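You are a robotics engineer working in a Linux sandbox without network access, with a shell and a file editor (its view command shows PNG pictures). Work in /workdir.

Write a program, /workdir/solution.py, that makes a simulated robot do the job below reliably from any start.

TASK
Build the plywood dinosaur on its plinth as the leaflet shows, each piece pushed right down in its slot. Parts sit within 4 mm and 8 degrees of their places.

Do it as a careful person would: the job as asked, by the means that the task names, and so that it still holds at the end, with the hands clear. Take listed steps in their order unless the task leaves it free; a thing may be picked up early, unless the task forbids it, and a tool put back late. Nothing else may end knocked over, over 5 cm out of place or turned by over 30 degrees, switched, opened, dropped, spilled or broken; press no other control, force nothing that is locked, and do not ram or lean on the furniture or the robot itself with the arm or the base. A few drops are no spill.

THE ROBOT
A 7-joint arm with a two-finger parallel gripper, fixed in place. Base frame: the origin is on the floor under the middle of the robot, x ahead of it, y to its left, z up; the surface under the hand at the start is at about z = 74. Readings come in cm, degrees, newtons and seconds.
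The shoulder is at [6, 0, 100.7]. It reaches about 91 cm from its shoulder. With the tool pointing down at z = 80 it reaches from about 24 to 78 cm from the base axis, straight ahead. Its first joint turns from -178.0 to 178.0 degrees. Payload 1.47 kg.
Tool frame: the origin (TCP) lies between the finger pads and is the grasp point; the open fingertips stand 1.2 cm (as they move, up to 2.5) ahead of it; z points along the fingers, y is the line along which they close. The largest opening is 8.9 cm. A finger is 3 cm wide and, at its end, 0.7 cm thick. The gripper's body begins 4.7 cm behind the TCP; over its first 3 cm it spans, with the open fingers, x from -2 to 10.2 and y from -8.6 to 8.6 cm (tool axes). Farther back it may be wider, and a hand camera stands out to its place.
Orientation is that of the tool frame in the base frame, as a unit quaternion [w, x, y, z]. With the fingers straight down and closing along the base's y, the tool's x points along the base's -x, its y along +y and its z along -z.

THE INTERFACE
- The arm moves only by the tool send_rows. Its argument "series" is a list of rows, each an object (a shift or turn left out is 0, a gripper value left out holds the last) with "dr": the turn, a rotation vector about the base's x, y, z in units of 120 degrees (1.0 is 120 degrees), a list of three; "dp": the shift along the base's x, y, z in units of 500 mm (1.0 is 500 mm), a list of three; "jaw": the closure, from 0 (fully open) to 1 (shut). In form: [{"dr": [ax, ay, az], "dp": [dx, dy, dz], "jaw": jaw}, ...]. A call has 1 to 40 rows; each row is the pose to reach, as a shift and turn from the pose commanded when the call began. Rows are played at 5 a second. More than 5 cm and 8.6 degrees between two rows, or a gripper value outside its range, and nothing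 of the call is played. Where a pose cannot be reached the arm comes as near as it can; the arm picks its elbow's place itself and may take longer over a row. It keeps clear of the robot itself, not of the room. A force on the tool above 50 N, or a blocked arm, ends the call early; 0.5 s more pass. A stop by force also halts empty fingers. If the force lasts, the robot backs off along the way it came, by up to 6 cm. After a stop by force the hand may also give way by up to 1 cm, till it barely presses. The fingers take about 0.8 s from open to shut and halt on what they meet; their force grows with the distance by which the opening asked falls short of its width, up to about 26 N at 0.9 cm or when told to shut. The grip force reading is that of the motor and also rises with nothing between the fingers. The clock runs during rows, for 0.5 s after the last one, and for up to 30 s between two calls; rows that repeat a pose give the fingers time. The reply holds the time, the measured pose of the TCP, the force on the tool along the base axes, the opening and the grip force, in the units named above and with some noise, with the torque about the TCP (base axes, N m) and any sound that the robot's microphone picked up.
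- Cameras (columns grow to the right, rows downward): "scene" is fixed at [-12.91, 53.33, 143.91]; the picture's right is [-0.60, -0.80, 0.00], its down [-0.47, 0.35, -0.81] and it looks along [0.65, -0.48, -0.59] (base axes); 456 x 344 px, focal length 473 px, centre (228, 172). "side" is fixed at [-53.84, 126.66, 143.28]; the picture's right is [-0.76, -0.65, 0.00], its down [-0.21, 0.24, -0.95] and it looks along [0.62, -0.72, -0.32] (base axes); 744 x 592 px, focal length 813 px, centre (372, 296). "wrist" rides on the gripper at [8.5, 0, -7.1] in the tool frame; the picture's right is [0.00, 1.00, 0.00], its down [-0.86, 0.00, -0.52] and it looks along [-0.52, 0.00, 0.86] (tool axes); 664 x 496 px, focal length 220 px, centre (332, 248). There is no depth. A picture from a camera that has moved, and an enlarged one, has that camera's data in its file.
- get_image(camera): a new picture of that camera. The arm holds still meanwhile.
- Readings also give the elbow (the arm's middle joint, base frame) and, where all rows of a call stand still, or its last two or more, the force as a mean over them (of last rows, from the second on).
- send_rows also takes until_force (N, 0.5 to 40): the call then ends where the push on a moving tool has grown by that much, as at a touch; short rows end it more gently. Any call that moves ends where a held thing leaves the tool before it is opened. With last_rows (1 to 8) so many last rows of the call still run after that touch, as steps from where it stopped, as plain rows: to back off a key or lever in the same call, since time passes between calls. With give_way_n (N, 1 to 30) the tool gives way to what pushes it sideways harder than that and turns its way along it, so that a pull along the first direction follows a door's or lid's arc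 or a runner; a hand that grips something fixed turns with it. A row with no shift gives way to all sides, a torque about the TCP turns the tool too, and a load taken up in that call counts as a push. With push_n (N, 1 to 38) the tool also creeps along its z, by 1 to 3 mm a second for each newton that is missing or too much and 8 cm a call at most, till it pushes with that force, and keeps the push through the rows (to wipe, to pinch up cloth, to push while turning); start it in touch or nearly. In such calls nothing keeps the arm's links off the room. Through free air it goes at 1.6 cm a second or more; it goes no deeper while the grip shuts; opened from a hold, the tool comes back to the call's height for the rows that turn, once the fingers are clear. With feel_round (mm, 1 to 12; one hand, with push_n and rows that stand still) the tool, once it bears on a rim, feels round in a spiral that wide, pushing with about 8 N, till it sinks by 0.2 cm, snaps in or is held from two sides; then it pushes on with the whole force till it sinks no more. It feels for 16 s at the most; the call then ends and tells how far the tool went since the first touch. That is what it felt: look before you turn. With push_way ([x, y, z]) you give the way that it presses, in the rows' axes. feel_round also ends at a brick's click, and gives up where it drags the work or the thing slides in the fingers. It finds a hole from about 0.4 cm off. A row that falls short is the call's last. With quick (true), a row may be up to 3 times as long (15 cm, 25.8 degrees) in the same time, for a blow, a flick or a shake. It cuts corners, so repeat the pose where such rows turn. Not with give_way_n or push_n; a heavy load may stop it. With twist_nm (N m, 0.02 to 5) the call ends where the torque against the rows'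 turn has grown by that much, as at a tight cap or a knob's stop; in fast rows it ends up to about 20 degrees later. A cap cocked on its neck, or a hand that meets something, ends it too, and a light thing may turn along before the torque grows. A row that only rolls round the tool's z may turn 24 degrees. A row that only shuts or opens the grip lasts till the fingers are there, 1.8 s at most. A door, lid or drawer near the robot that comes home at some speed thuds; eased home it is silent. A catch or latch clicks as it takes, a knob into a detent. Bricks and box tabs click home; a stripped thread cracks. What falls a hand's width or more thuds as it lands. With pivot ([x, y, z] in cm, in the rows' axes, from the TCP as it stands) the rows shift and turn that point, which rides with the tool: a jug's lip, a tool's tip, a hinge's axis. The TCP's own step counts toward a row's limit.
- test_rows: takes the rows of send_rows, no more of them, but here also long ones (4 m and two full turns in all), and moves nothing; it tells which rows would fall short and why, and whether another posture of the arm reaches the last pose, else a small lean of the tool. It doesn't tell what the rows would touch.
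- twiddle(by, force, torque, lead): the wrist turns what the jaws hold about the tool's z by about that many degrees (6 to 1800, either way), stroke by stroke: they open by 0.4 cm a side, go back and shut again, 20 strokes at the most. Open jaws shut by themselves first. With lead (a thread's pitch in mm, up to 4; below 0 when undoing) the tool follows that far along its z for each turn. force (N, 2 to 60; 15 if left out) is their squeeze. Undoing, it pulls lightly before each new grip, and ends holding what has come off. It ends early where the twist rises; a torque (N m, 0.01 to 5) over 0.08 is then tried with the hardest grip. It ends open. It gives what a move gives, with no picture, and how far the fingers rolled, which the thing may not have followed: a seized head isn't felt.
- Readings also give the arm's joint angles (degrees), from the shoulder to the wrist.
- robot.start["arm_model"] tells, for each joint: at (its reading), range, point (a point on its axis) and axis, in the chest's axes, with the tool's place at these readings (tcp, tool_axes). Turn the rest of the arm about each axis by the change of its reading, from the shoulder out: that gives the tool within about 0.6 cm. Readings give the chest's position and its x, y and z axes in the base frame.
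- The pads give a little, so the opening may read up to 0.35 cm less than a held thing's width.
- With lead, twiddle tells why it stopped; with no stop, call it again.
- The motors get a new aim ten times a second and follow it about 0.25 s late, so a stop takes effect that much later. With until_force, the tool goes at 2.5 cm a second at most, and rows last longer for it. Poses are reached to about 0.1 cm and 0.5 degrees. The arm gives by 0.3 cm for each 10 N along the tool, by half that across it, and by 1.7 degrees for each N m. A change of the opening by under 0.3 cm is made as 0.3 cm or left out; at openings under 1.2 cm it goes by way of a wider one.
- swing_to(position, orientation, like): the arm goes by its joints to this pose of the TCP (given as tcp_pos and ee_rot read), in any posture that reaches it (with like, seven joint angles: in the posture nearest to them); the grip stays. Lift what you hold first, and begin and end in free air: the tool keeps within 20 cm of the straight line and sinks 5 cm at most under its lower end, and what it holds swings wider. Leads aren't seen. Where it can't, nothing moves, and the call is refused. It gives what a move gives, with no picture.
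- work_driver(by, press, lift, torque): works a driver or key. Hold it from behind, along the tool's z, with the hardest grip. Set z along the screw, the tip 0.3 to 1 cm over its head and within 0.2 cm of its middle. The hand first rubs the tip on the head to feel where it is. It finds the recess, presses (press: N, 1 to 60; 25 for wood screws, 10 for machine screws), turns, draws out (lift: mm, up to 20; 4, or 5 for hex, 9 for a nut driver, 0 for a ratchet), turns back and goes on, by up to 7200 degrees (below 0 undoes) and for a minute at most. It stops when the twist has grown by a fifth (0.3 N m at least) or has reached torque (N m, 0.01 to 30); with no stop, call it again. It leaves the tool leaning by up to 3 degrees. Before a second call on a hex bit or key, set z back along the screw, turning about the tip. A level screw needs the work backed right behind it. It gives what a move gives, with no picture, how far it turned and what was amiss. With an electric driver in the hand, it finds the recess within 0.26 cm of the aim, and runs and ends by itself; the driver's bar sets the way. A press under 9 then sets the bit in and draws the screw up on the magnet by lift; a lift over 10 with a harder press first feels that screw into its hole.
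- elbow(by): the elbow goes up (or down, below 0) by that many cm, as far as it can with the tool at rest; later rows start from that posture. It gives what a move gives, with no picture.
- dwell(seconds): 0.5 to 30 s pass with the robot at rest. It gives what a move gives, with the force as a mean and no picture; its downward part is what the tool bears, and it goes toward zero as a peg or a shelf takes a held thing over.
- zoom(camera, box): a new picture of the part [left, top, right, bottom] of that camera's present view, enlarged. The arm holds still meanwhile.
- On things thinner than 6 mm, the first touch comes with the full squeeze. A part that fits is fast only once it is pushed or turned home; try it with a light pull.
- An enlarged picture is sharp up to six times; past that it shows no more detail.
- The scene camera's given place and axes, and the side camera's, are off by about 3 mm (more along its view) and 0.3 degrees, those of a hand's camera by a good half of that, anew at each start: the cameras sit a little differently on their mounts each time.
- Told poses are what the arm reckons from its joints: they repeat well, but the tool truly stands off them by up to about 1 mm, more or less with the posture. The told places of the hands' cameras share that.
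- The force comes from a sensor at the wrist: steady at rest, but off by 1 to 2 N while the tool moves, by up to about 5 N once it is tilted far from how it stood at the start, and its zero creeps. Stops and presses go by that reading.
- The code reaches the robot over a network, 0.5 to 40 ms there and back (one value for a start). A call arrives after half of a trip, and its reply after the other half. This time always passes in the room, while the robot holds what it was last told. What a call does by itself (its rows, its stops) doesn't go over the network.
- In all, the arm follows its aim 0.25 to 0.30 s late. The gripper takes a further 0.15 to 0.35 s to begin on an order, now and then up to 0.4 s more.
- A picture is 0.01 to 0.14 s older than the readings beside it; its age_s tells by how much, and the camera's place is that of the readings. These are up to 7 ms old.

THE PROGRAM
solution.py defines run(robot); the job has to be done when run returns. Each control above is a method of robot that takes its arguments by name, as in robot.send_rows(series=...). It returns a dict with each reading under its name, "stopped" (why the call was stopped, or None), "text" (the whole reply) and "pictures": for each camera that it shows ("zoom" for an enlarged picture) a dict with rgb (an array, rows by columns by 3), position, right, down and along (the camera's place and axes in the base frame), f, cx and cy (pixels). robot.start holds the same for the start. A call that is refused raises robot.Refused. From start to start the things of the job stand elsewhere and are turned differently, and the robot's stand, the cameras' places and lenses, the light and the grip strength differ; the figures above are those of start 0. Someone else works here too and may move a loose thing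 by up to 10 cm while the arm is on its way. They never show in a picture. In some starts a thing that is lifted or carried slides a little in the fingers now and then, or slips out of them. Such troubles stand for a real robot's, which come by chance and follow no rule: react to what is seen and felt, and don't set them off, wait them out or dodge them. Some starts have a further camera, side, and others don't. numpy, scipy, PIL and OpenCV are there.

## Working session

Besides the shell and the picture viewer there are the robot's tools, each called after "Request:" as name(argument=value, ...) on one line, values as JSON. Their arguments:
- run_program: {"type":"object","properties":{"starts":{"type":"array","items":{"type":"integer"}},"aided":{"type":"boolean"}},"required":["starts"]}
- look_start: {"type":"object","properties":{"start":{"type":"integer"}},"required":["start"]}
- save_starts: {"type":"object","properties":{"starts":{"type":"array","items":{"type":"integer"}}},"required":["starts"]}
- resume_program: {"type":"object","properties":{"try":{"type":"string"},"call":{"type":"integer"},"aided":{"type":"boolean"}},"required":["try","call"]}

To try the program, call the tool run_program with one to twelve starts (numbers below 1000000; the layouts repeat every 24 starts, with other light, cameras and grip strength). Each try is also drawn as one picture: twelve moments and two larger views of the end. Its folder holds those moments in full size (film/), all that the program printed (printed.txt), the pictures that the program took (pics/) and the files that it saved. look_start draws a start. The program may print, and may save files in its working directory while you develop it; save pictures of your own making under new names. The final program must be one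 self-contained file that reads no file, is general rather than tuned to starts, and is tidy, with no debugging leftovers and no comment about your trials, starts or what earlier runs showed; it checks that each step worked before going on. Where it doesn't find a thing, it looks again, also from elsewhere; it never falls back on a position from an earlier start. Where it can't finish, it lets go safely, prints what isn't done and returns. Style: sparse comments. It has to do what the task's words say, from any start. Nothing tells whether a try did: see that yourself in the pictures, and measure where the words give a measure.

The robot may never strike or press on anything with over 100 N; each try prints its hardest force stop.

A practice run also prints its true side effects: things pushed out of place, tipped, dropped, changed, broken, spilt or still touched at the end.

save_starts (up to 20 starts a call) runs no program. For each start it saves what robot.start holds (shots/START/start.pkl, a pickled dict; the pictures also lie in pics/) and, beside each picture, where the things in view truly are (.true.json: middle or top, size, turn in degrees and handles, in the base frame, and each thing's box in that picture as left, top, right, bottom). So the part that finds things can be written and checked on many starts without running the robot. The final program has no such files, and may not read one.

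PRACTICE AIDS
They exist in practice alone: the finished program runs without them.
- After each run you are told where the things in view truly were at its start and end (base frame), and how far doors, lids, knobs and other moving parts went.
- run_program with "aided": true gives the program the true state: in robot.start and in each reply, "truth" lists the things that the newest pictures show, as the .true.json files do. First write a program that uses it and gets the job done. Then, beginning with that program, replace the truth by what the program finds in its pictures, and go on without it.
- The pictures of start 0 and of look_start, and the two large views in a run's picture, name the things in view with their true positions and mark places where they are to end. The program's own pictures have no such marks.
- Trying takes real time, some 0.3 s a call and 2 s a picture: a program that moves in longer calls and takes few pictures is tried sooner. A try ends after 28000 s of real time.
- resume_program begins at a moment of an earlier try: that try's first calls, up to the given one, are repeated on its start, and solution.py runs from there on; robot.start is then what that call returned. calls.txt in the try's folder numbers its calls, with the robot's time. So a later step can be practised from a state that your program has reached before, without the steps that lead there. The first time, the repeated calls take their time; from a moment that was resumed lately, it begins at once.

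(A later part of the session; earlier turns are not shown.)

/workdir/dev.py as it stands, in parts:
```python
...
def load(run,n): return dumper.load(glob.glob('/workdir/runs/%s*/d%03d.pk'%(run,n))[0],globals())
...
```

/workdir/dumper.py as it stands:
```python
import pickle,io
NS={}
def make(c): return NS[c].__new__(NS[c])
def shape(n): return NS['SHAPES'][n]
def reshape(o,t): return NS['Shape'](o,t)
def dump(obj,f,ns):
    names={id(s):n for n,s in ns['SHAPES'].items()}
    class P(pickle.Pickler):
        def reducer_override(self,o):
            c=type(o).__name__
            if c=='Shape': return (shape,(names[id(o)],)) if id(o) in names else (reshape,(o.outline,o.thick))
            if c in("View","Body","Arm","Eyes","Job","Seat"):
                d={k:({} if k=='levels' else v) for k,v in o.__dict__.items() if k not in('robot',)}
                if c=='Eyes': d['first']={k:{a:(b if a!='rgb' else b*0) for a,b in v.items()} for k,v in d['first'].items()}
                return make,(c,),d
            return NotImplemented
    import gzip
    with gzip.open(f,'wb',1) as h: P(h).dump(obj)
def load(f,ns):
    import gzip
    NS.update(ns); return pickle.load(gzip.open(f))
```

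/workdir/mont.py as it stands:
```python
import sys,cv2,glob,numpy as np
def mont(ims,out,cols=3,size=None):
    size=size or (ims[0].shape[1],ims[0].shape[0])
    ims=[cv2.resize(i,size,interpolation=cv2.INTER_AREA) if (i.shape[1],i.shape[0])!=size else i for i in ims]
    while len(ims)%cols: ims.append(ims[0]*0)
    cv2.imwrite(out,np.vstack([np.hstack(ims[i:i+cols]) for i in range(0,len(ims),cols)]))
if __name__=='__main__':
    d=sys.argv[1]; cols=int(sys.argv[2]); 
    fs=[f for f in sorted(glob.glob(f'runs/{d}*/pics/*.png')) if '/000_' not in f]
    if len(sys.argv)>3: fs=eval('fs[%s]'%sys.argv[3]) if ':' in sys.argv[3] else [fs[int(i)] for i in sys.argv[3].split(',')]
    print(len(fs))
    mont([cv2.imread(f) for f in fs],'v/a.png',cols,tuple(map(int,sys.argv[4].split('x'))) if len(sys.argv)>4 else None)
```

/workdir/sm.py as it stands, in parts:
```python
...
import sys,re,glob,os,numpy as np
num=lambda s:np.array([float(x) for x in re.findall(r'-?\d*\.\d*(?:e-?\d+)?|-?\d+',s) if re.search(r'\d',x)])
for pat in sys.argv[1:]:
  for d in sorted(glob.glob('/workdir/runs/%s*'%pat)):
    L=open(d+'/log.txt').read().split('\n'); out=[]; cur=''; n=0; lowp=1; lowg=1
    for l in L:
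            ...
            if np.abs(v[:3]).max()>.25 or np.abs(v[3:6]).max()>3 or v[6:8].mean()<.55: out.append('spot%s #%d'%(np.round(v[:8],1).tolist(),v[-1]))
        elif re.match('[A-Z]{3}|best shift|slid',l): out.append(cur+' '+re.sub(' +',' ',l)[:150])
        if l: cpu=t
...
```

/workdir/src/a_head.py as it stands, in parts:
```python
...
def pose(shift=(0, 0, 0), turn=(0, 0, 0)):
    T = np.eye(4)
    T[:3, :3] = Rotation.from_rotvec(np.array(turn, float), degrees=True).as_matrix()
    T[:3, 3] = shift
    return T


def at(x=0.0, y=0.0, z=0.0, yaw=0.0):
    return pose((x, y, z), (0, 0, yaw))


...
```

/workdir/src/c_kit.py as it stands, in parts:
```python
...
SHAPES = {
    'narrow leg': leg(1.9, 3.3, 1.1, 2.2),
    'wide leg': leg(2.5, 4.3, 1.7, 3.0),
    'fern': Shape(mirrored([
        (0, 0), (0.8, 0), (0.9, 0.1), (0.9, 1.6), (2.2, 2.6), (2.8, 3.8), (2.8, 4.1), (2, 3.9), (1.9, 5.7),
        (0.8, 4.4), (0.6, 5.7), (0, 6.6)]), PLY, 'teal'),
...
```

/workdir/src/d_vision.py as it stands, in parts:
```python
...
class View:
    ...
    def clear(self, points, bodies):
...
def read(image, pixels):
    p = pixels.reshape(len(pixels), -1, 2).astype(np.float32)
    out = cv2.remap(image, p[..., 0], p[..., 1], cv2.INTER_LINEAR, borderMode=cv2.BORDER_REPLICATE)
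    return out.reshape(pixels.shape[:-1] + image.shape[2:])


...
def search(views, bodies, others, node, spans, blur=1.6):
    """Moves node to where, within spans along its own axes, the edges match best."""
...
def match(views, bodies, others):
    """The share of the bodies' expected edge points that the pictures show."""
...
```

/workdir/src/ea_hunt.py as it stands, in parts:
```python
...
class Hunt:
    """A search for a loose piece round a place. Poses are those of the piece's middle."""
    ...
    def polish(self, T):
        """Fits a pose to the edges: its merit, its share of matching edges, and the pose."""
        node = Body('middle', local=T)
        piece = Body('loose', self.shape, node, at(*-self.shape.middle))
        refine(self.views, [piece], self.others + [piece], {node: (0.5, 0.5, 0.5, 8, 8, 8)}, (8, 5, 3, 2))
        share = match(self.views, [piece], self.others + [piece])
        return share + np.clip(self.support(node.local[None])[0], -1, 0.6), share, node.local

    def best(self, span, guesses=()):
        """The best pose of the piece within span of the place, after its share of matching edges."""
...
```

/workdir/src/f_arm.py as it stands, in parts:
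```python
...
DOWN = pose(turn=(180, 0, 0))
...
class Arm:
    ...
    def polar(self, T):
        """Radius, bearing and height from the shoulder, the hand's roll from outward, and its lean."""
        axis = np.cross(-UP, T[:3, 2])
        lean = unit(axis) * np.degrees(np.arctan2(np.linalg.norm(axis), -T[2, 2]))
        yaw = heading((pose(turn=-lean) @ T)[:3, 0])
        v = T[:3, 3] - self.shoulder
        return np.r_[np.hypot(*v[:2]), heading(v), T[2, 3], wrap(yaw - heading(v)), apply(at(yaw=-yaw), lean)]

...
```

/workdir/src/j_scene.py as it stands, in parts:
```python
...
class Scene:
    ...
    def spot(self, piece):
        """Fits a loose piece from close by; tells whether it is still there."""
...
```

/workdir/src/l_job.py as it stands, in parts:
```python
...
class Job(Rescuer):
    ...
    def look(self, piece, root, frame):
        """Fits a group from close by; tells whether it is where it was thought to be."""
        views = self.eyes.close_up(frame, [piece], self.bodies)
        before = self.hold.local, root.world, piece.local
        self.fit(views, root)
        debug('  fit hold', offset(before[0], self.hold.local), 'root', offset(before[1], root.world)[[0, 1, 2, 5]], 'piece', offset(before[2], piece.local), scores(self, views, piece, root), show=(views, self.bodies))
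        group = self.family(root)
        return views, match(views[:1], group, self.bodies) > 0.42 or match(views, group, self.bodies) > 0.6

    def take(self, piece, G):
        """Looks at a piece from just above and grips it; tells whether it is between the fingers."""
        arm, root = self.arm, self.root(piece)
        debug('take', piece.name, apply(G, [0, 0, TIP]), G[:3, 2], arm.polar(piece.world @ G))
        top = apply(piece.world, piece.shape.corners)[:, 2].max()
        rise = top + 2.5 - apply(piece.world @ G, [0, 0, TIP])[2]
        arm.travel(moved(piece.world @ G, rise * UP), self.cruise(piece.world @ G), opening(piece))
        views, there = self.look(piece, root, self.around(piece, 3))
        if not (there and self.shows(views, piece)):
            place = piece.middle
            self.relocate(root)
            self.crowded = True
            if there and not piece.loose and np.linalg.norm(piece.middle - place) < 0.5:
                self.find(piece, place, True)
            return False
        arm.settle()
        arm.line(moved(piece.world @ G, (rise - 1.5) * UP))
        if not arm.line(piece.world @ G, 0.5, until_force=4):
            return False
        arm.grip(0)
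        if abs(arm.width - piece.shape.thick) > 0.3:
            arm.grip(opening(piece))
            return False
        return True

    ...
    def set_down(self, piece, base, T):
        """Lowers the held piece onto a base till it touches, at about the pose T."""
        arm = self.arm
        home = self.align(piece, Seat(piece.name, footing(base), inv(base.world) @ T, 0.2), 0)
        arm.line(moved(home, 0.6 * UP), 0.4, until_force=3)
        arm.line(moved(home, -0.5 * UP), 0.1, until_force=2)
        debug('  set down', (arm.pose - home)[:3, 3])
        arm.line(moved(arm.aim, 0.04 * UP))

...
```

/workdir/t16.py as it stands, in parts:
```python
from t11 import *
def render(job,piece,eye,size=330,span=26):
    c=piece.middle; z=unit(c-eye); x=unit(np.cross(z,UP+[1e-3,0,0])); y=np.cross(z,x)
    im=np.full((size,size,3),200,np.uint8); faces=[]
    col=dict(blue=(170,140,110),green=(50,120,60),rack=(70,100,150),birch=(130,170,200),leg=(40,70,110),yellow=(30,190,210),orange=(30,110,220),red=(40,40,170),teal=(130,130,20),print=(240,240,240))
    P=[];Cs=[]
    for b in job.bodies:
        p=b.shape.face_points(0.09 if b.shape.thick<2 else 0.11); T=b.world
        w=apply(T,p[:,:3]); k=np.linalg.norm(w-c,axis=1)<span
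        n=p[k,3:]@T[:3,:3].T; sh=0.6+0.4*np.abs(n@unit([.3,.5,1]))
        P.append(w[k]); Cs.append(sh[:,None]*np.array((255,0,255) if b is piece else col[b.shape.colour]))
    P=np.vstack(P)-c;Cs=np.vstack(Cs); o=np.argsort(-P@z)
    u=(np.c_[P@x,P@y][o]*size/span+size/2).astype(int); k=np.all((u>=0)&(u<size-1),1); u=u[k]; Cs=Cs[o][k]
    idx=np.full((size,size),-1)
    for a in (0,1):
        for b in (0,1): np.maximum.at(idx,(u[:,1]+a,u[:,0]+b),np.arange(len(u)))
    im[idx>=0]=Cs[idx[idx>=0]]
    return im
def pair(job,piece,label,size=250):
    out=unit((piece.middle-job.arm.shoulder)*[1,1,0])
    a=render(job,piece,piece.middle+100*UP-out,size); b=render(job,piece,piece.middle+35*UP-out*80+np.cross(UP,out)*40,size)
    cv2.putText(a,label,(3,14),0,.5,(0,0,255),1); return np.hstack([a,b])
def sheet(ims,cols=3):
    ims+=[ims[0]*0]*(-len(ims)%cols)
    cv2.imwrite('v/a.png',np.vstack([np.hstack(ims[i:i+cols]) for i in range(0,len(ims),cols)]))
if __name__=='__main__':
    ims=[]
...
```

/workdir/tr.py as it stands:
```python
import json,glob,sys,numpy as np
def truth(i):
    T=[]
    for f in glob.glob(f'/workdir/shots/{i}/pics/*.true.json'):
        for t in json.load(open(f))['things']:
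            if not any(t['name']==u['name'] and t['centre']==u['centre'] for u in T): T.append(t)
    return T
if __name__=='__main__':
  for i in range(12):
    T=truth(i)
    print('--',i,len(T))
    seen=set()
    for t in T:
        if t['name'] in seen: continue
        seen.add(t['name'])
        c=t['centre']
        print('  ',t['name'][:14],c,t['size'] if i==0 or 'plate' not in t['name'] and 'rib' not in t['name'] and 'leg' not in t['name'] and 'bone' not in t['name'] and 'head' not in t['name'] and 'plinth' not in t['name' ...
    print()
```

```bash
cd /workdir && cat > sd.py <<'E'
"""sd.py RUN: the story of each drop"""
import sys,re,glob,os,numpy as np
num=lambda s:np.array([float(x) for x in re.findall(r'-?\d*\.\d*(?:e-?\d+)?|-?\d+',s) if re.search(r'\d',x)])
for pat in sys.argv[1:]:
  for d in sorted(glob.glob('/workdir/runs/%s*'%pat)):
    print('==',os.path.basename(d)); out=[]; cur=''
    def flush():
        if any(re.match('SLIP|SCO|CLA|GAVE|TROU|FOUND|MEND|PRESS|DRAG|NOT',o) for o in out): print('  '+cur+':',' '.join(out))
        out.clear()
    for l in open(d+'/log.txt'):
        t=l[:5].strip(); l=l[6:].strip(); v=num(l)
        if l.startswith('====='): flush(); cur=l[6:]
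        elif l.startswith('SLIPPED'): out.append('SLIP@'+t)
        elif l.startswith('FOUND'): out.append('FOUND(%.2f z%.1f s%.0f #%d)'%(v[0],v[3]-74,np.degrees(np.arccos(min(1,abs(v[6])))),v[7]))
        elif l.startswith('SCOOP'): out.append('SCOOP%d@%s'%(v[0],t))
        elif l.startswith('CLASP'): out.append('CLASP(%.1f)@%s'%(v[0],t))
        elif l.startswith('deep') and v[0]<-.15 or l.startswith('short'): out.append(l[:10].replace(' ',''))
        elif l.startswith('set down'): out.append('down%.1f'%v[2])
        elif l.startswith('spot') and (np.abs(v[:3]).max()>.3 or np.abs(v[3:6]).max()>4 or v[6:8].mean()<.5): out.append('spot(%.1f,%.0f,%.2f #%d)'%(np.abs(v[:3]).max(),np.abs(v[3:6]).max(),v[6:8].mean(),v[-1]))
        elif l.startswith('fit hold') and (np.abs(v[:3]).max()>.6 or np.abs(v[3:6]).max()>6): out.append('hold(%.1f,%.0f #%d)'%(np.abs(v[:3]).max(),np.abs(v[3:6]).max(),v[-1]))
        elif l.startswith('play') and not l.endswith('None') and 'until_force' not in l: out.append('STOP(%s)'%l[-60:])
        elif l.startswith('seated'): out.append('OK')
        elif re.match('GAVEUP|TROUBLE',l): out.append(l[:70])
        elif re.match('[A-Z]{3}',l) and not re.match('DROP|ELBOW|UNW',l): out.append(l.split()[0]+'@'+t)
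    flush()
E
python3 sd.py 033
```

```text
== 033_start148
  narrow leg: STOP(ng left the tool; the commanded pose is now the measured one) SLIP@43 FOUND(0.87 z5.0 s90 #9) SCOOP0@59 OK
  head: SLIP@127 FOUND(0.73 z1.8 s89 #24) SCOOP0@143 OK
  small rib: SLIP@175 FOUND(0.91 z0.4 s0 #31) CLASP(8.0)@191 down0.1 SCOOP52@213 OK
  large rib: SLIP@245 FOUND(0.79 z0.4 s0 #42) CLASP(4.6)@261 down0.1 SCOOP52@283 STOP(ng left the tool; the commanded pose is now the measured one) SLIP@292 SCOOP52@292 spot(1.2,6,0.22 #47) FOUND(0.78 z2.2 s0 #48) SCOOP52@304 FOUND(0.79 z2.2 s0 #50) CLASP(4.6)@324 down0.0 SCOOP52@349 OK
  large rib: SLIP@381 FOUND(0.89 z0.4 s0 #62) CLASP(4.6)@401 down0.1 SCOOP52@423 UNSEEN@438 hold(0.7,23 #68) NOT@448 NOT@453 NOT@458 NOT@463 GAVEUP the large rib does not go into its slot TROUBLE the large rib does not go into its slot
== 033_start149
  head: SLIP@97 FOUND(0.63 z0.8 s0 #21) CLASP(3.4)@113 down0.0 SCOOP52@135 FOUND(0.55 z2.6 s0 #26) SCOOP52@155 FOUND(0.53 z2.6 s0 #27) SCOOP52@169 FOUND(0.54 z2.6 s0 #28) SCOOP52@183 FOUND(0.54 z2.6 s0 #29) SCOOP52@197 FOUND(0.56 z2.6 s0 #31) CLASP(6.8)@217 down0.1 SCOOP52@241 FOUND(0.55 z2.6 s0 #37) CLASP(6.7)@261 down0.1 SCOOP52@282 FOUND(0.56 z2.6 s0 #41) SCOOP52@296 FOUND(0.55 z2.6 s0 #43) CLASP(6.7)@316 down0.1 SCOOP52@337 hold(0.3,18 #49) NOT@371 NOT@386 NOT@404 NOT@419 GAVEUP the head does not go into its slot TROUBLE the head does not go into its slot
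== 033_start150
  head: SLIP@111 FOUND(0.49 z1.0 s0 #23) CLASP(6.7)@127 down0.1 SCOOP52@149 NOT@176 NOT@191 NOT@206 NOT@221 GAVEUP the head does not go into its slot TROUBLE the head does not go into its slot
== 033_start175
  backbone: STOP(ng left the tool; the commanded pose is now the measured one) SLIP@87 FOUND(0.72 z5.3 s90 #19) SCOOP0@103 OK
  large rib: GAVEUP no grasp suits the large rib
  yellow plate: SLIP@225 FOUND(0.26 z4.5 s69 #47) FOUND(0.24 z5.2 s84 #49) FOUND(0.25 z5.7 s69 #51) FOUND(0.23 z4.3 s84 #53) GAVEUP the yellow plate has fallen and was not found
  orange plate: SLIP@320 FOUND(0.73 z1.9 s90 #60) OK
  yellow plate: SLIP@381 FOUND(0.59 z3.1 s90 #71) SCOOP0@397 OK
  tail spikes: SLIP@447 FOUND(0.60 z3.2 s89 #82) GAVEUP the fallen tail spikes cannot be gripped where it lies
== 033_start176
  yellow plate: SLIP@199 FOUND(0.71 z4.0 s90 #44) SCOOP0@215 OK
  yellow plate: SLIP@244 FOUND(0.79 z14.7 s90 #51) PRESS@260 OK
  orange plate: SLIP@306 FOUND(0.83 z0.3 s0 #60) CLASP(4.2)@322 FOUND(0.72 z0.3 s0 #62) OK
  orange plate: GAVEUP the fallen orange plate cannot be gripped where it lies
  tail spikes: SLIP@441 FOUND(0.86 z2.1 s0 #85) CLASP(5.4)@457 down-0.1 SCOOP52@479 OK
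== 033_start177
  yellow plate: SLIP@184 FOUND(0.24 z12.2 s87 #41) FOUND(0.25 z12.3 s87 #43) FOUND(0.63 z1.5 s90 #45) OK
  yellow plate: SLIP@259 FOUND(0.71 z0.3 s0 #52) OK
  orange plate: SLIP@320 FOUND(0.75 z4.7 s90 #63) SCOOP0@336 OK
  orange plate: SLIP@387 FOUND(0.79 z0.3 s0 #74) CLASP(4.1)@403 down0.0 SCOOP52@425 FOUND(0.75 z2.1 s0 #79) CLASP(5.6)@445 down0.0 SCOOP52@467 OK
  yellow plate: GAVEUP no grasp suits the yellow plate
  yellow plate: GAVEUP no grasp suits the yellow plate
== 033_start178
  yellow plate: SLIP@212 FOUND(0.66 z2.1 s0 #47) CLASP(4.5)@228 down0.0 SCOOP52@250 FOUND(0.69 z2.2 s0 #51) SCOOP52@264 OK
  yellow plate: SLIP@296 FOUND(0.64 z14.2 s89 #59) PRESS@312 OK
  orange plate: SLIP@358 FOUND(0.66 z3.6 s90 #68) SCOOP0@374 OK
  orange plate: SLIP@421 FOUND(0.69 z2.1 s0 #79) CLASP(4.8)@437 FOUND(0.63 z2.1 s0 #81) CLASP(4.2)@457 down0.0 SCOOP52@482 OK
  tail spikes: SLIP@554 FOUND(0.68 z5.0 s90 #102) SCOOP0@570 OK
  tail spikes: SLIP@600 FOUND(0.64 z2.1 s0 #109) CLASP(6.7)@616 down0.1 SCOOP52@638 spot(0.2,2,0.05 #113) FOUND(0.63 z2.1 s0 #114) CLASP(5.4)@650 down-0.4 SCOOP52@672 STOP(ng left the tool; the commanded pose is now the measured one) SLIP@683 FOUND(0.73 z0.2 s0 #120) GAVEUP the fallen tail spikes cannot be gripped where it lies
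== 033_start179
  yellow plate: SLIP@205 FOUND(0.65 z14.2 s88 #45) PRESS@221 OK
  yellow plate: SLIP@249 FOUND(0.71 z14.2 s90 #50) PRESS@265 OK
  orange plate: SLIP@314 FOUND(0.84 z2.1 s0 #60) CLASP(4.1)@330 down-0.0 SCOOP52@352 FOUND(0.90 z2.2 s0 #64) SCOOP45@366 FOUND(0.76 z2.2 s0 #65) SCOOP45@380 FOUND(0.86 z2.2 s0 #66) SCOOP45@394 FOUND(0.81 z2.2 s0 #67) SCOOP35@408 STOP(ng left the tool; the commanded pose is now the measured one) SLIP@420 FOUND(0.79 z4.8 s90 #70) OK
  orange plate: NOT@490 NOT@505 NOT@523 NOT@538 GAVEUP the orange plate does not go into its slot TROUBLE the orange plate does not go into its slot
== 033_start192
  wide leg: SLIP@15 FOUND(0.87 z4.9 s90 #5) PRESS@32 OK
  narrow leg: SLIP@60 FOUND(0.89 z2.3 s0 #10) CLASP(7.4)@76 down0.0 SCOOP52@98 OK
  fern: SLIP@131 FOUND(0.81 z2.2 s0 #20) CLASP(1.8)@147 down0.0 SCOOP52@172 OK
  backbone: SLIP@206 FOUND(0.67 z4.5 s90 #31) SCOOP0@222 OK
  head: SLIP@251 FOUND(0.75 z3.7 s89 #38) SCOOP0@267 OK
== 033_start193
  wide leg: SLIP@40 FOUND(0.74 z2.4 s0 #9) CLASP(8.0)@56 down0.1 SCOOP52@78 OK
  narrow leg: SLIP@110 FOUND(0.69 z3.8 s90 #20)
  fern: SLIP@135 FOUND(0.68 z1.2 s18 #23) CLASP(2.0)@151 FOUND(0.64 z0.2 s0 #25) GAVEUP the fallen fern cannot be gripped where it lies TROUBLE the fallen fern cannot be gripped where it lies
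== 033_start194
  wide leg: SLIP@20 FOUND(0.80 z4.8 s90 #5) PRESS@36 OK
  narrow leg: SLIP@64 FOUND(0.69 z6.1 s90 #10) SCOOP0@80 OK
  fern: SLIP@108 FOUND(0.67 z3.8 s53 #17) SCOOP0@124 OK
  backbone: SLIP@156 FOUND(0.70 z10.3 s90 #24) PRESS@172 OK
  head: SLIP@200 FOUND(0.82 z3.3 s90 #29) SCOOP0@216 down-0.1 FOUND(0.69 z2.9 s0 #32) GAVEUP the fallen head cannot be gripped where it lies
== 033_start195
  wide leg: SLIP@15 FOUND(0.47 z6.7 s90 #5) FOUND(0.72 z6.7 s90 #7)
  narrow leg: SLIP@56 FOUND(0.66 z4.2 s36 #10)
  fern: SLIP@81 FOUND(0.54 z3.8 s57 #13) GAVEUP the fallen fern cannot be gripped where it lies TROUBLE the fallen fern cannot be gripped where it lies
```

```bash
cd /workdir && grep -nE "rehearsed|best shift|slid|now off|=====|GAVEUP|take" runs/033_start175/log.txt | head -32 | cut -c1-200; grep -nE "rehearsed|best shift|slid|now off|take" runs/031_start103/log.txt | head -16 | cut -c1-200
```

```text
53:    6 ===== wide leg 
54:    6 rehearsed rib rack 20.0 
55:    6 best shift 3.4 ['rib rack'] [-2.32 -3.47  0.  ] 
56:    6 take small rib [0.  0.  3.7] [ 0.  0. -1.] [57.32 75.77 80.79 49.67  0.   -0.    0.  ] 
64:   14 slid [-2.23 -3.34  0.1 ] [1.7 2.8 1. ] 
67:   18   now off by [-2.42 -3.21 -0.03] [0.87 0.83 0.66 0.86 0.9  0.86 0.88 0.89] [004]
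68:   18 rehearsed rib rack 3.4 
69:   18 rehearsed plate rack 5.1 
70:   18 take wide leg [0.  0.  4.7] [ 0.  0. -1.] [63.96 69.61 81.77 55.48  0.07  0.    0.  ] 
92:   36 ===== narrow leg 
93:   36 take narrow leg [-0.5  0.   4.9] [-0.16  0.   -0.99] [71.12 77.28 81.98 47.79  0.31 -9.11  0.  ] 
120:   57 ===== fern 
121:   57 take fern [0.  0.  3.1] [ 0. -0. -1.] [ 67.33  20.47  80.29 -77.75  -0.     0.     0.  ] 
148:   78 ===== backbone 
149:   78 take backbone [1.  0.  5.7] [ 0.  0. -1.] [36.99 60.59 82.89 84.22  0.   -0.    0.  ] 
193:  123 ===== head 
194:  123 take head [-0.2  0.   1.7] [ 0. -0. -1.] [46.72 91.81 77.99 18.65  0.    0.    0.  ] 
219:  141 ===== small rib 
220:  141 take small rib [2.5 0.  3.7] [ 0.  0. -1.] [59.76 83.45 80.82 41.65  0.16 -0.1   0.  ] 
248:  162 ===== large rib 
249:  162 take large rib [-2.5  0.   5.1] [ 0.  0. -1.] [68.01 82.31 82.21 42.8   0.05 -0.06  0.  ] 
274:  180 ===== large rib 
275:  180 ===== small rib 
276:  180 take small rib [2.5 0.  3.7] [ 0.  0. -1.] [52.   75.4  80.72 49.69 -0.01 -0.03  0.  ] 
301:  198 ===== large rib 
302:  198 GAVEUP no grasp suits the large rib 
303:  198 ===== yellow plate 
304:  198 take yellow plate [0.  0.  2.7] [ 0. -0. -1.] [ 55.43   5.29  79.93 -62.54   0.01  -0.     0.  ] 
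329:  216 ===== yellow plate 
330:  216 take yellow plate [0.  0.  2.7] [ 0. -0. -1.] [ 57.63  14.49  79.93 -71.85  -0.1    0.15   0.  ] 
376:  293 GAVEUP the yellow plate has fallen and was not found 
377:  293 ===== yellow plate 
55:    7 rehearsed rib rack 20.0 
56:    7 best shift 3.4 ['rib rack'] [-2.3  -3.49  0.  ] 
57:    7 take small rib [0.  0.  3.7] [ 0.  0. -1.] [57.24 75.92 80.94 49.41  0.   -0.    0.  ] 
65:   15 slid [-2.37 -3.43  0.05] [1.5 3.3 1. ] 
68:   19   now off by [-2.55 -3.06 -0.06] [0.73 0.88 0.78 0.88 0.78 0.9  0.89 0.9 ] [004]
69:   19 rehearsed rib rack 3.4 
70:   19 rehearsed plate rack 5.1 
71:   19 take wide leg [0.  0.  4.7] [ 0.  0. -1.] [63.9  69.88 81.95 54.89 -0.    0.07  0.  ] 
96:   40 take narrow leg [-0.5  0.   4.9] [-0.16  0.   -0.99] [71.11 77.47 82.2  47.23  0.   -9.03  0.  ] 
118:   58 take fern [0.  0.  3.1] [ 0. -0. -1.] [ 67.07  20.37  80.44 -77.78   0.    -0.     0.  ] 
140:   76 take backbone [1.  0.  5.7] [ 0.  0. -1.] [36.83 60.86 83.04 83.81 -0.    0.    0.  ] 
162:   94 take head [-0.2  0.   1.7] [ 0. -0. -1.] [46.7  92.04 78.14 18.39  0.   -0.    0.  ] 
186:  112 take small rib [2.5 0.  3.7] [ 0.  0. -1.] [59.78 83.78 80.99 40.89  0.07  0.    0.  ] 
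210:  130 take large rib [2.5 0.  5.1] [ 0.  0. -1.] [64.41 79.55 82.37 45.15 -0.01 -0.01  0.  ] 
234:  148 take large rib [-2.5  0.   5.1] [ 0.  0. -1.] [60.05 75.23 82.38 49.66 -0.03  0.01  0.  ] 
258:  166 take small rib [2.5 0.  3.7] [ 0.  0. -1.] [51.7  75.47 80.97 49.33  0.02 -0.09  0.  ] 
```

```bash
cd /workdir && cat > t18.py <<'E'
from dev import *
src=open('t16.py').read(); exec(src[src.index('def render'):src.index("if __name__")])
def fresh(job):
    for b in job.bodies: b.shape=SHAPES[b.name]
    return job
def last(run):
    f=sorted(glob.glob('/workdir/runs/%s*/d*.pk'%run))[-1]; return fresh(dumper.load(f,globals())[0]),f[-6:-3]
if __name__=='__main__':
    ims=[]
    for r in sys.argv[1:]:
        job,n=last(r)
        for b in job.bodies:
            if b.parent is not None and b.loose:
                ims.append(pair(job,b,'%s %s %s r%.0f'%(r[-3:],n,b.name[:8],job.arm.polar(at(*b.middle)@DOWN)[0])))
    sheet(ims)
E
python3 t18.py 033_start{175,176,177,178,179,193,194,195}
```

```text
(no output)
```

View /workdir/v/a.png

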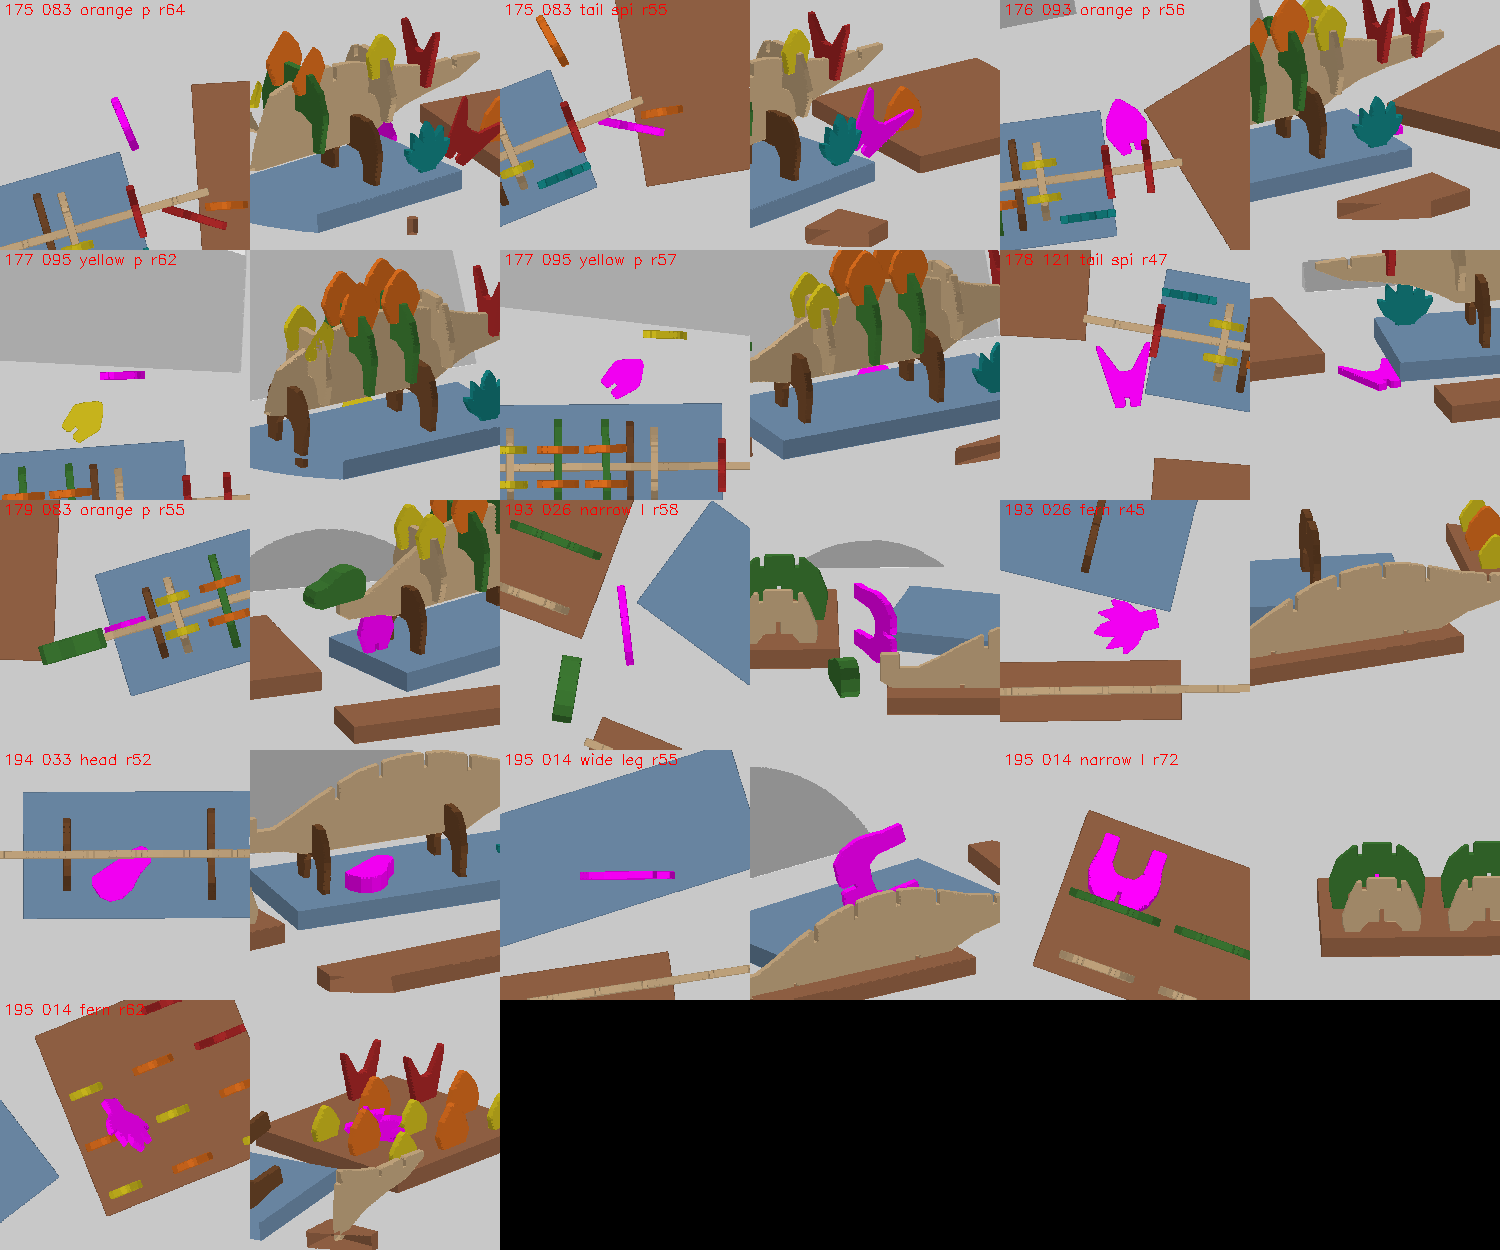

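```bash
cd /workdir && sed -n '/^  4[5-9][0-9] /p' runs/033_start179/log.txt | grep -E "=====|take|fit hold|gap|wiggled|NOT" | tail -22 | cut -c1-210; python3 - <<'E'
import cv2,numpy as np
L=[('179',80),('148',68),('150',23),('150',28)]
ims=[cv2.imread('/workdir/runs/033_start%s/o%03d.jpg'%l) for l in L]
ims=[i[:,:1600] for i in ims]
top=np.hstack([ims[0][:,:1040],ims[1][:,:1040]]); b=np.hstack([ims[2][:,:1040],ims[3][:,:1040]])
cv2.imwrite('/workdir/v/a.png',cv2.resize(np.vstack([top,b]),None,fx=.8,fy=.8,interpolation=cv2.INTER_AREA))
E
```

```text
  452   fit hold [-0.06 -0.07 -0.01  0.22 -0.59  0.13] root [-0.03  0.02  0.02  0.08] piece [0. 0. 0. 0. 0. 0.] [0.59 0.82 0.62 0.62 0.75 0.77 0.8  0.86] [072]
  454   gap [ 0.07  0.01 -0.08] [0.3 0.5 2.4] 
  458   fit hold [0. 0. 0. 0. 0. 0.] root [ 0.04 -0.03 -0.01 -0.07] piece [ 0.06  0.02  0.05 -0.27  0.28  0.49] [0.29 0.84 0.74 0.86 0.73 0.82 0.79 0.85] [073]
  458 ===== orange plate 
  458 take orange plate [0.  0.  2.7] [ 0. -0. -1.] [ 55.18  17.34  80.07 -66.56   0.03   0.05   0.  ] 
  462   fit hold [0. 0. 0. 0. 0. 0.] root [ 0.03 -0.06  0.01 -0.04] piece [ 0.01  0.   -0.   -0.04 -0.04 -0.01] [0.92 0.75 0.79 0.88 0.85 0.9  0.85 0.86] [075]
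  470   fit hold [-0.15 -0.1  -0.56  0.14 -2.75  0.01] root [-0.03 -0.02  0.01 -0.1 ] piece [0. 0. 0. 0. 0. 0.] [0.78 0.8  0.55 0.58 0.79 0.72 0.8  0.78] [076]
  473   fit hold [ 0.13  0.03 -0.   -0.01 -3.64  0.23] root [-0.02  0.04 -0.    0.15] piece [0. 0. 0. 0. 0. 0.] [0.79 0.81 0.53 0.62 0.8  0.72 0.76 0.76] [077]
  476   fit hold [ 0.09 -0.01 -0.04 -0.45 -5.13  0.21] root [-0.01  0.   -0.03 -0.03] piece [0. 0. 0. 0. 0. 0.] [0.59 0.79 0.49 0.61 0.77 0.7  0.78 0.75] [078]
  479   fit hold [ 0.05 -0.    0.   -0.07 -1.43 -0.15] root [-0.08 -0.04  0.01 -0.07] piece [0. 0. 0. 0. 0. 0.] [0.49 0.77 0.55 0.6  0.78 0.77 0.8  0.73] [079]
  481   gap [ 0.05 -0.04  1.14] [ 0.  -0.1  1.3] 
  482   wiggled 0.14 [ 0.09 -0.03  1.1 ] [-0.3 -1.3  5.7] 
  484   gap [ 0.08 -0.06  1.13] [-0.1 -0.3  2. ] 
  485   wiggled 0.20 [ 0.12 -0.09  1.08] [-0.5 -1.   5.7] 
  487   gap [ 0.08 -0.09  1.11] [-0.1 -0.2  2.1] 
  488   wiggled 0.28 [ 0.06 -0.08  1.07] [-0.2 -1.   5.4] 
  490   gap [ 0.05 -0.15  1.09] [ 0.1 -0.2  1.8] 
  490 NOT IN 
  494   fit hold [-0.04  0.01  0.   -0.18  1.22 -0.05] root [0.04 0.05 0.02 0.02] piece [0. 0. 0. 0. 0. 0.] [0.49 0.8  0.54 0.62 0.78 0.79 0.81 0.73] [080]
  496   gap [-0.05  0.02  1.14] [-0.1 -0.3  1. ] 
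  497   wiggled 0.14 [0.   0.02 1.09] [-0.3 -1.5  5.6] 
  499   gap [ 0.   -0.05  1.07] [-0.1 -0.4  1.8] Traceback (most recent call last):
  File "<stdin>", line 6, in <module>
    return _nx.concatenate(arrs, 0, dtype=dtype, casting=casting)
           ~~~~~~~~~~~~~~~^^^^^^^^^^^^^^^^^^^^^^^^^^^^^^^^^^^^^^^
ValueError: all the input array dimensions except for the concatenation axis must match exactly, but along dimension 1, the array at index 0 has size 2074 and the array at index 1 has size 2077
```

View /workdir/v/a.png

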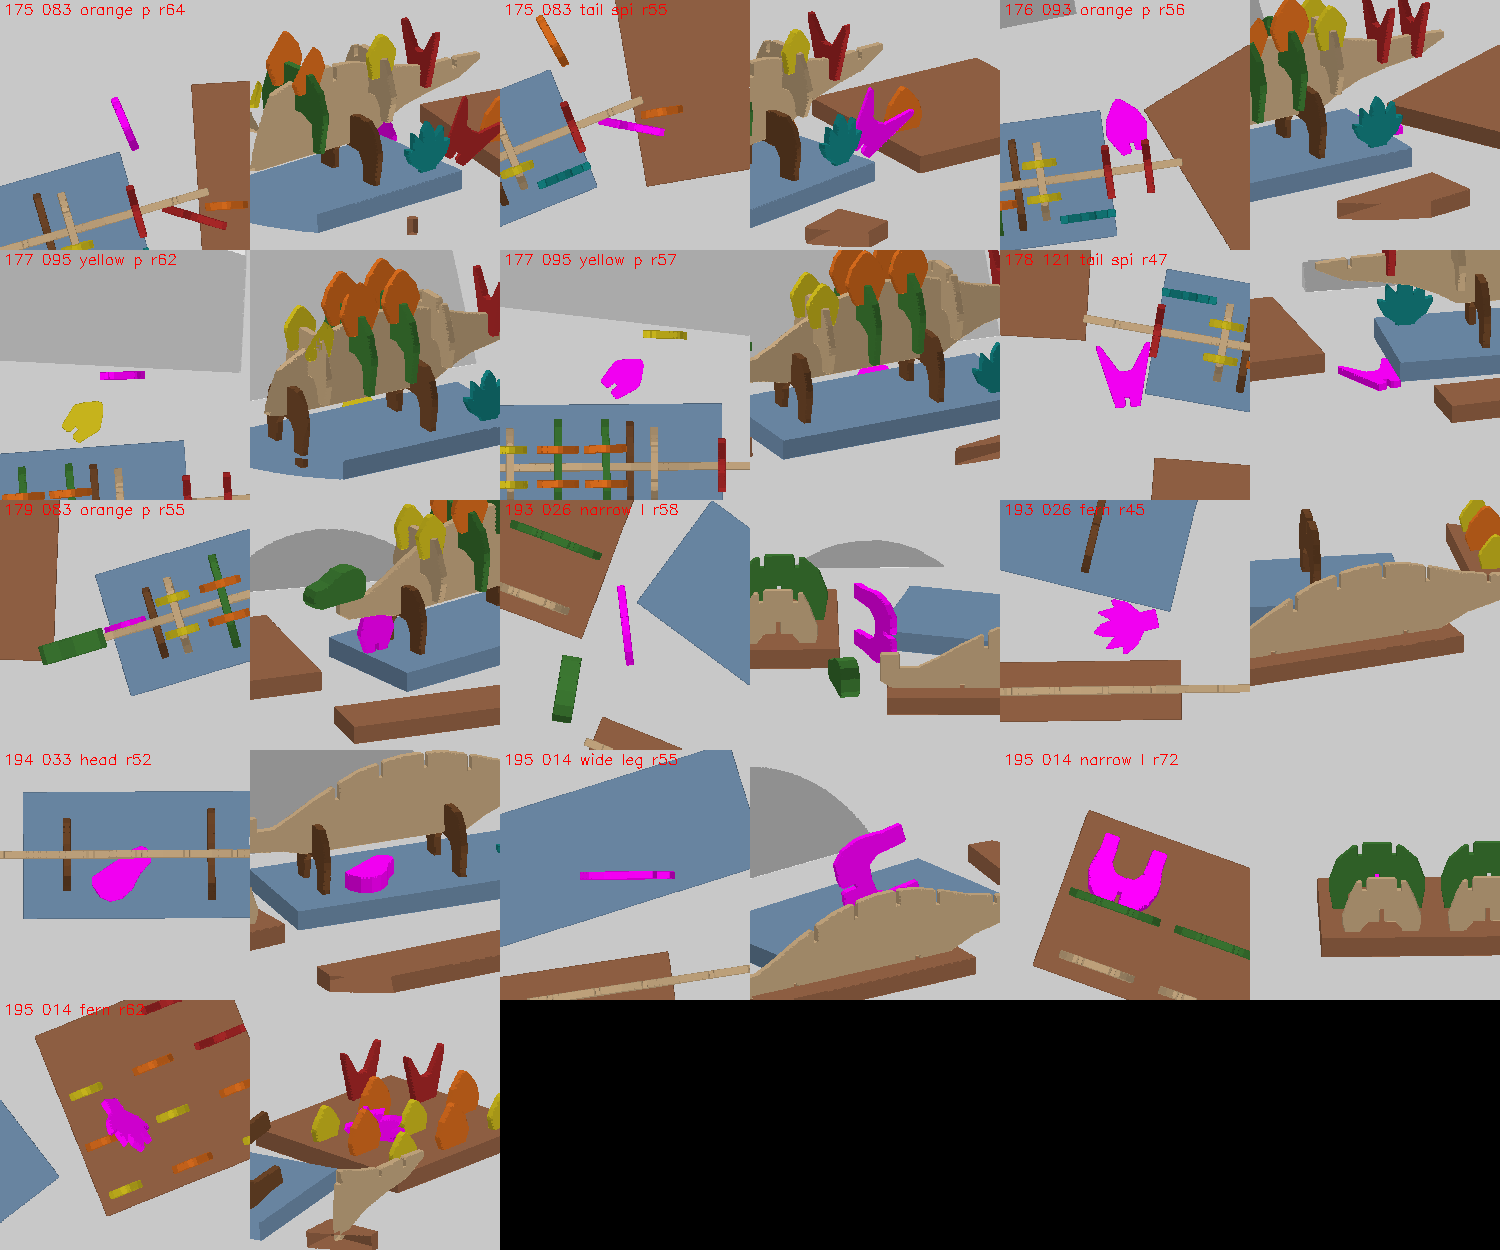

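```bash
cd /workdir && cat > om.py <<'E'
"""om.py RUN cols start:n[:firstview[:count]] ..."""
import sys,cv2,numpy as np,glob
ims=[]
for a in sys.argv[3:]:
    s,n,f,c=(a.split(':')+['0','2'][len(a.split(':'))-2:])
    i=cv2.imread('/workdir/runs/%s_start%s/o%03d.jpg'%(sys.argv[1],s,int(n)))
    i=i[:,int(f)*525:(int(f)+int(c))*525]; i=np.pad(i,((0,0),(0,1050-i.shape[1]),(0,0))); cv2.putText(i,a,(5,20),0,.7,(0,0,255),2); ims.append(i)
c=int(sys.argv[2]); ims+=[ims[0]*0]*(-len(ims)%c)
im=np.vstack([np.hstack(ims[i:i+c]) for i in range(0,len(ims),c)]); k=min(1,1500/im.shape[1])
cv2.imwrite('/workdir/v/a.png',cv2.resize(im,None,fx=k,fy=k,interpolation=cv2.INTER_AREA))
E
python3 om.py 033 2 179:76 179:80 148:67 148:68 150:23 150:28
```

```text
(no output)
```

View /workdir/v/a.png

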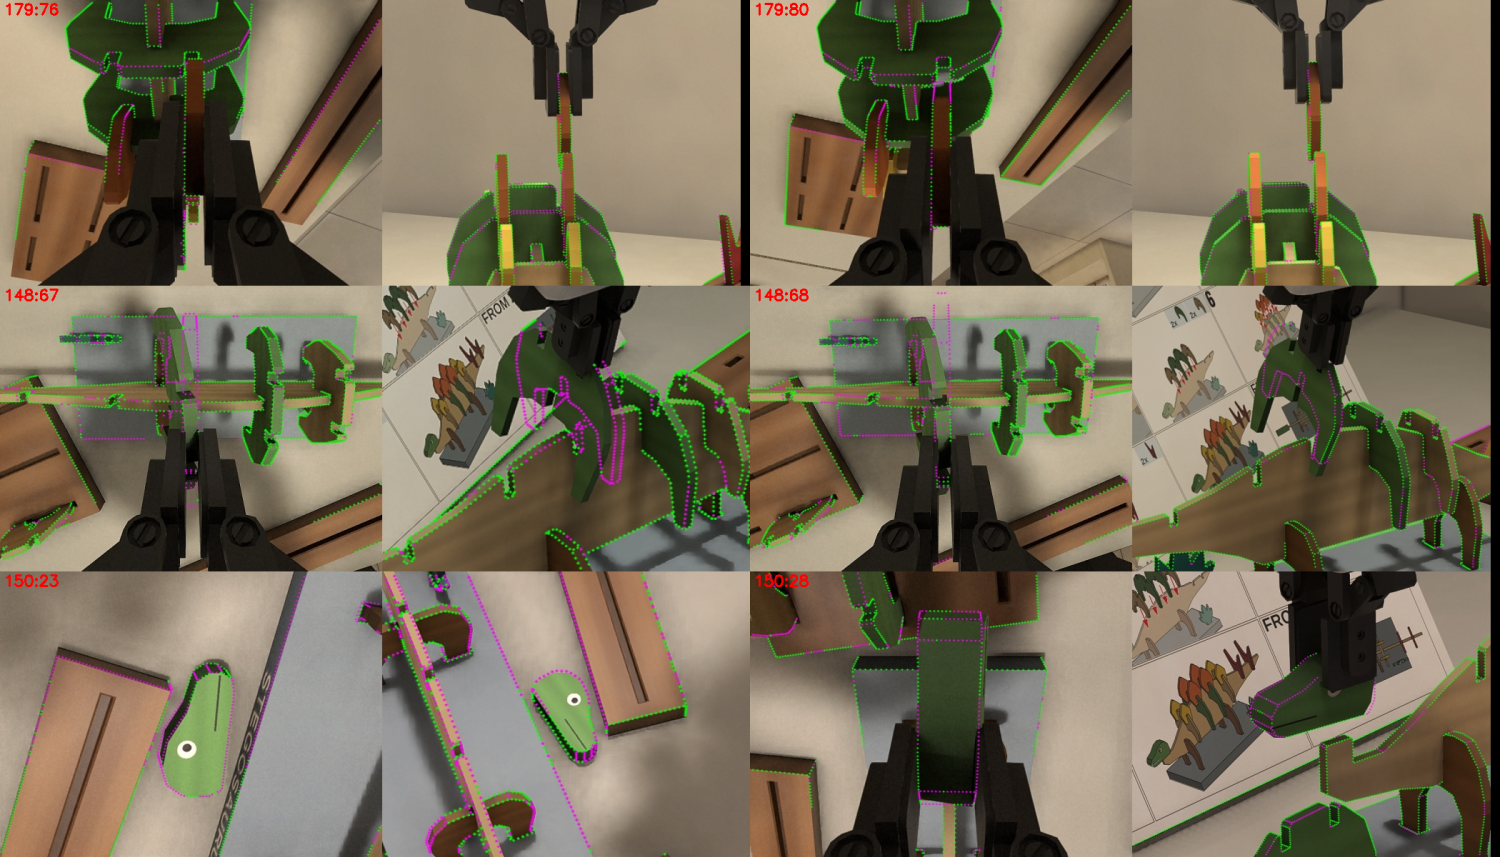

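```bash
cd /workdir && sed -n '/^  42[3-9] \|^  43[0-9] /p' runs/033_start148/log.txt | cut -c1-150; cat > t19.py <<'E'
from dev import *
for r,n in (('033_start150',23),('033_start149',21),('033_start149',26),('033_start149',37),('033_start194',32)):
    job,views,piece,near=load(r,n)
    H=Hunt(views,piece.shape,job.bodies,near,job.floor)
    share,T=H.best(6); T=T@at(*piece.shape.middle)
    out=[]
    for F in (np.eye(4),pose(turn=(180,0,0))):
        f=[(H.polish(T@F@pose((0,0,dz),(0,a,0))),a,dz) for a in range(-30,31,10) for dz in (-.3,0,.3)]
        f.sort(key=lambda x:-x[0][0]); out.append([(round(x[0][0],2),round(x[0][1],2),x[1],x[2]) for x in f[:3]])
    print(r,n,round(share,2),out)
E
python3 t19.py | sed 's/np.float[0-9]*//g'
```

```text
  423   either [0.82] 
  423   spot [-0.05  0.06 -0.01  0.01 -0.38 -0.33] [0.79 0.86 0.9  0.88 0.79 0.86 0.9  0.88] [065]
  423 rescue 6.168232054065757 5.353334684997032 
  423 SCOOP large rib 52 1.35 [ 0.34 -0.   -0.94] [33.19 39.38 77.87  9.96 37.89  0.34  0.  ] 
  424 play 27 {} 3.6024827507503026 off [ 0.03 -0.07  0.02] F [0.4 0.  0.7] w 3.63 None 
  425 play 18 {'until_force': 4.0} None off [-0.05  0.   -0.01] F [ 0.5 -0.1  0.6] w 3.63 None 
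  427   either [0.69, 0.59] 
  427   spot [ 0.03 -0.04  0.1  -0.14  0.55  0.06] [0.62 0.74 0.66 0.73 0.62 0.74 0.66 0.73] [066]
  428 play 5 {'until_force': 3} None off [-0.03  0.06 -0.05] F [0.6 0.  0.8] w 3.63 None 
  429 play 8 {'until_force': 2} None off [ 0.03 -0.07  0.09] F [0.4 0.  0.7] w 3.63 None 
  430 play 9 {'until_force': 3} None off [ 0.03 -0.06  0.07] F [0.6 0.  0.7] w 3.63 None 
  431 play 1 {} 0 off [ 0.04 -0.09  0.18] F [ 1.  -0.8  3.4] w 1.17 None 
  432 play 26 {} None off [ 0.04 -0.06  0.09] F [0.5 0.1 0.4] w 0.59 None 
  433 play 4 {} None off [-0.   -0.06  0.09] F [0.5 0.  0.2] w 0.59 None 
  434 ELBOW [71.8, -9.9, -45.9, 145.3, 31.5, 61.9, -42.8] 
  435 play 14 {} None off [ 0.03  0.03 -0.02] F [ 0.6  0.1 -0.2] w 0.59 None 
  436 play 8 {'until_force': 4.0} None off [-0.   -0.03 -0.07] F [ 0.4  0.2 -0.4] w 0.59 None 
  438   either [0.16, 0.07, 0.14, 0.13] 
  438   fit hold [ 0.27  0.01  0.19  0.04 -1.43  0.18] root [-0.    0.01 -0.01 -0.14] piece [0. 0. 0. 0. 0. 0.] [0.16 0.16 0.27 0.65 0.8  0.81 0.73 0.
  438 UNSEEN 
  439 play 3 {'until_force': 4.0} None off [-0.01  0.01  0.06] F [ 0.4  0.2 -0.5] w 0.59 None 
033_start150 23 0.5 [[((1.01), (0.48), 0, 0), ((0.99), (0.46), 0, -0.3), ((0.82), (0.31), -10, 0)], [((0.59), (0.21), 20, 0.3), ((0.55), (0.24), 0, 0.3), ((0.55), (0.28), 30, 0)]]
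033_start149 21 0.63 [[((1.19), (0.63), 0, -0.3), ((1.19), (0.63), 0, 0), ((1.18), (0.63), -10, 0)], [((0.79), (0.33), 20, 0.3), ((0.64), (0.25), 30, 0.3), ((0.61), (0.24), 10, 0.3)]]
033_start149 26 0.55 [[((1.1), (0.55), 0, 0), ((1.09), (0.54), 0, 0.3), ((0.93), (0.44), 0, -0.3)], [((0.69), (0.24), 20, 0.3), ((0.67), (0.27), 30, 0.3), ((0.6), (0.22), 0, 0.3)]]
033_start149 37 0.55 [[((1.11), (0.55), 0, 0.3), ((1.11), (0.55), 0, 0), ((1.01), (0.45), -10, 0)], [((0.72), (0.27), 20, 0.3), ((0.67), (0.26), 30, 0.3), ((0.64), (0.26), 10, 0.3)]]
033_start194 32 0.68 [[((1.15), (0.68), 0, 0), ((1.15), (0.68), 0, -0.3), ((1.15), (0.68), 0, 0.3)], [((0.6), (0.25), 20, 0.3), ((0.54), (0.24), 10, 0.3), ((0.51), (0.2), 0, 0)]]
```

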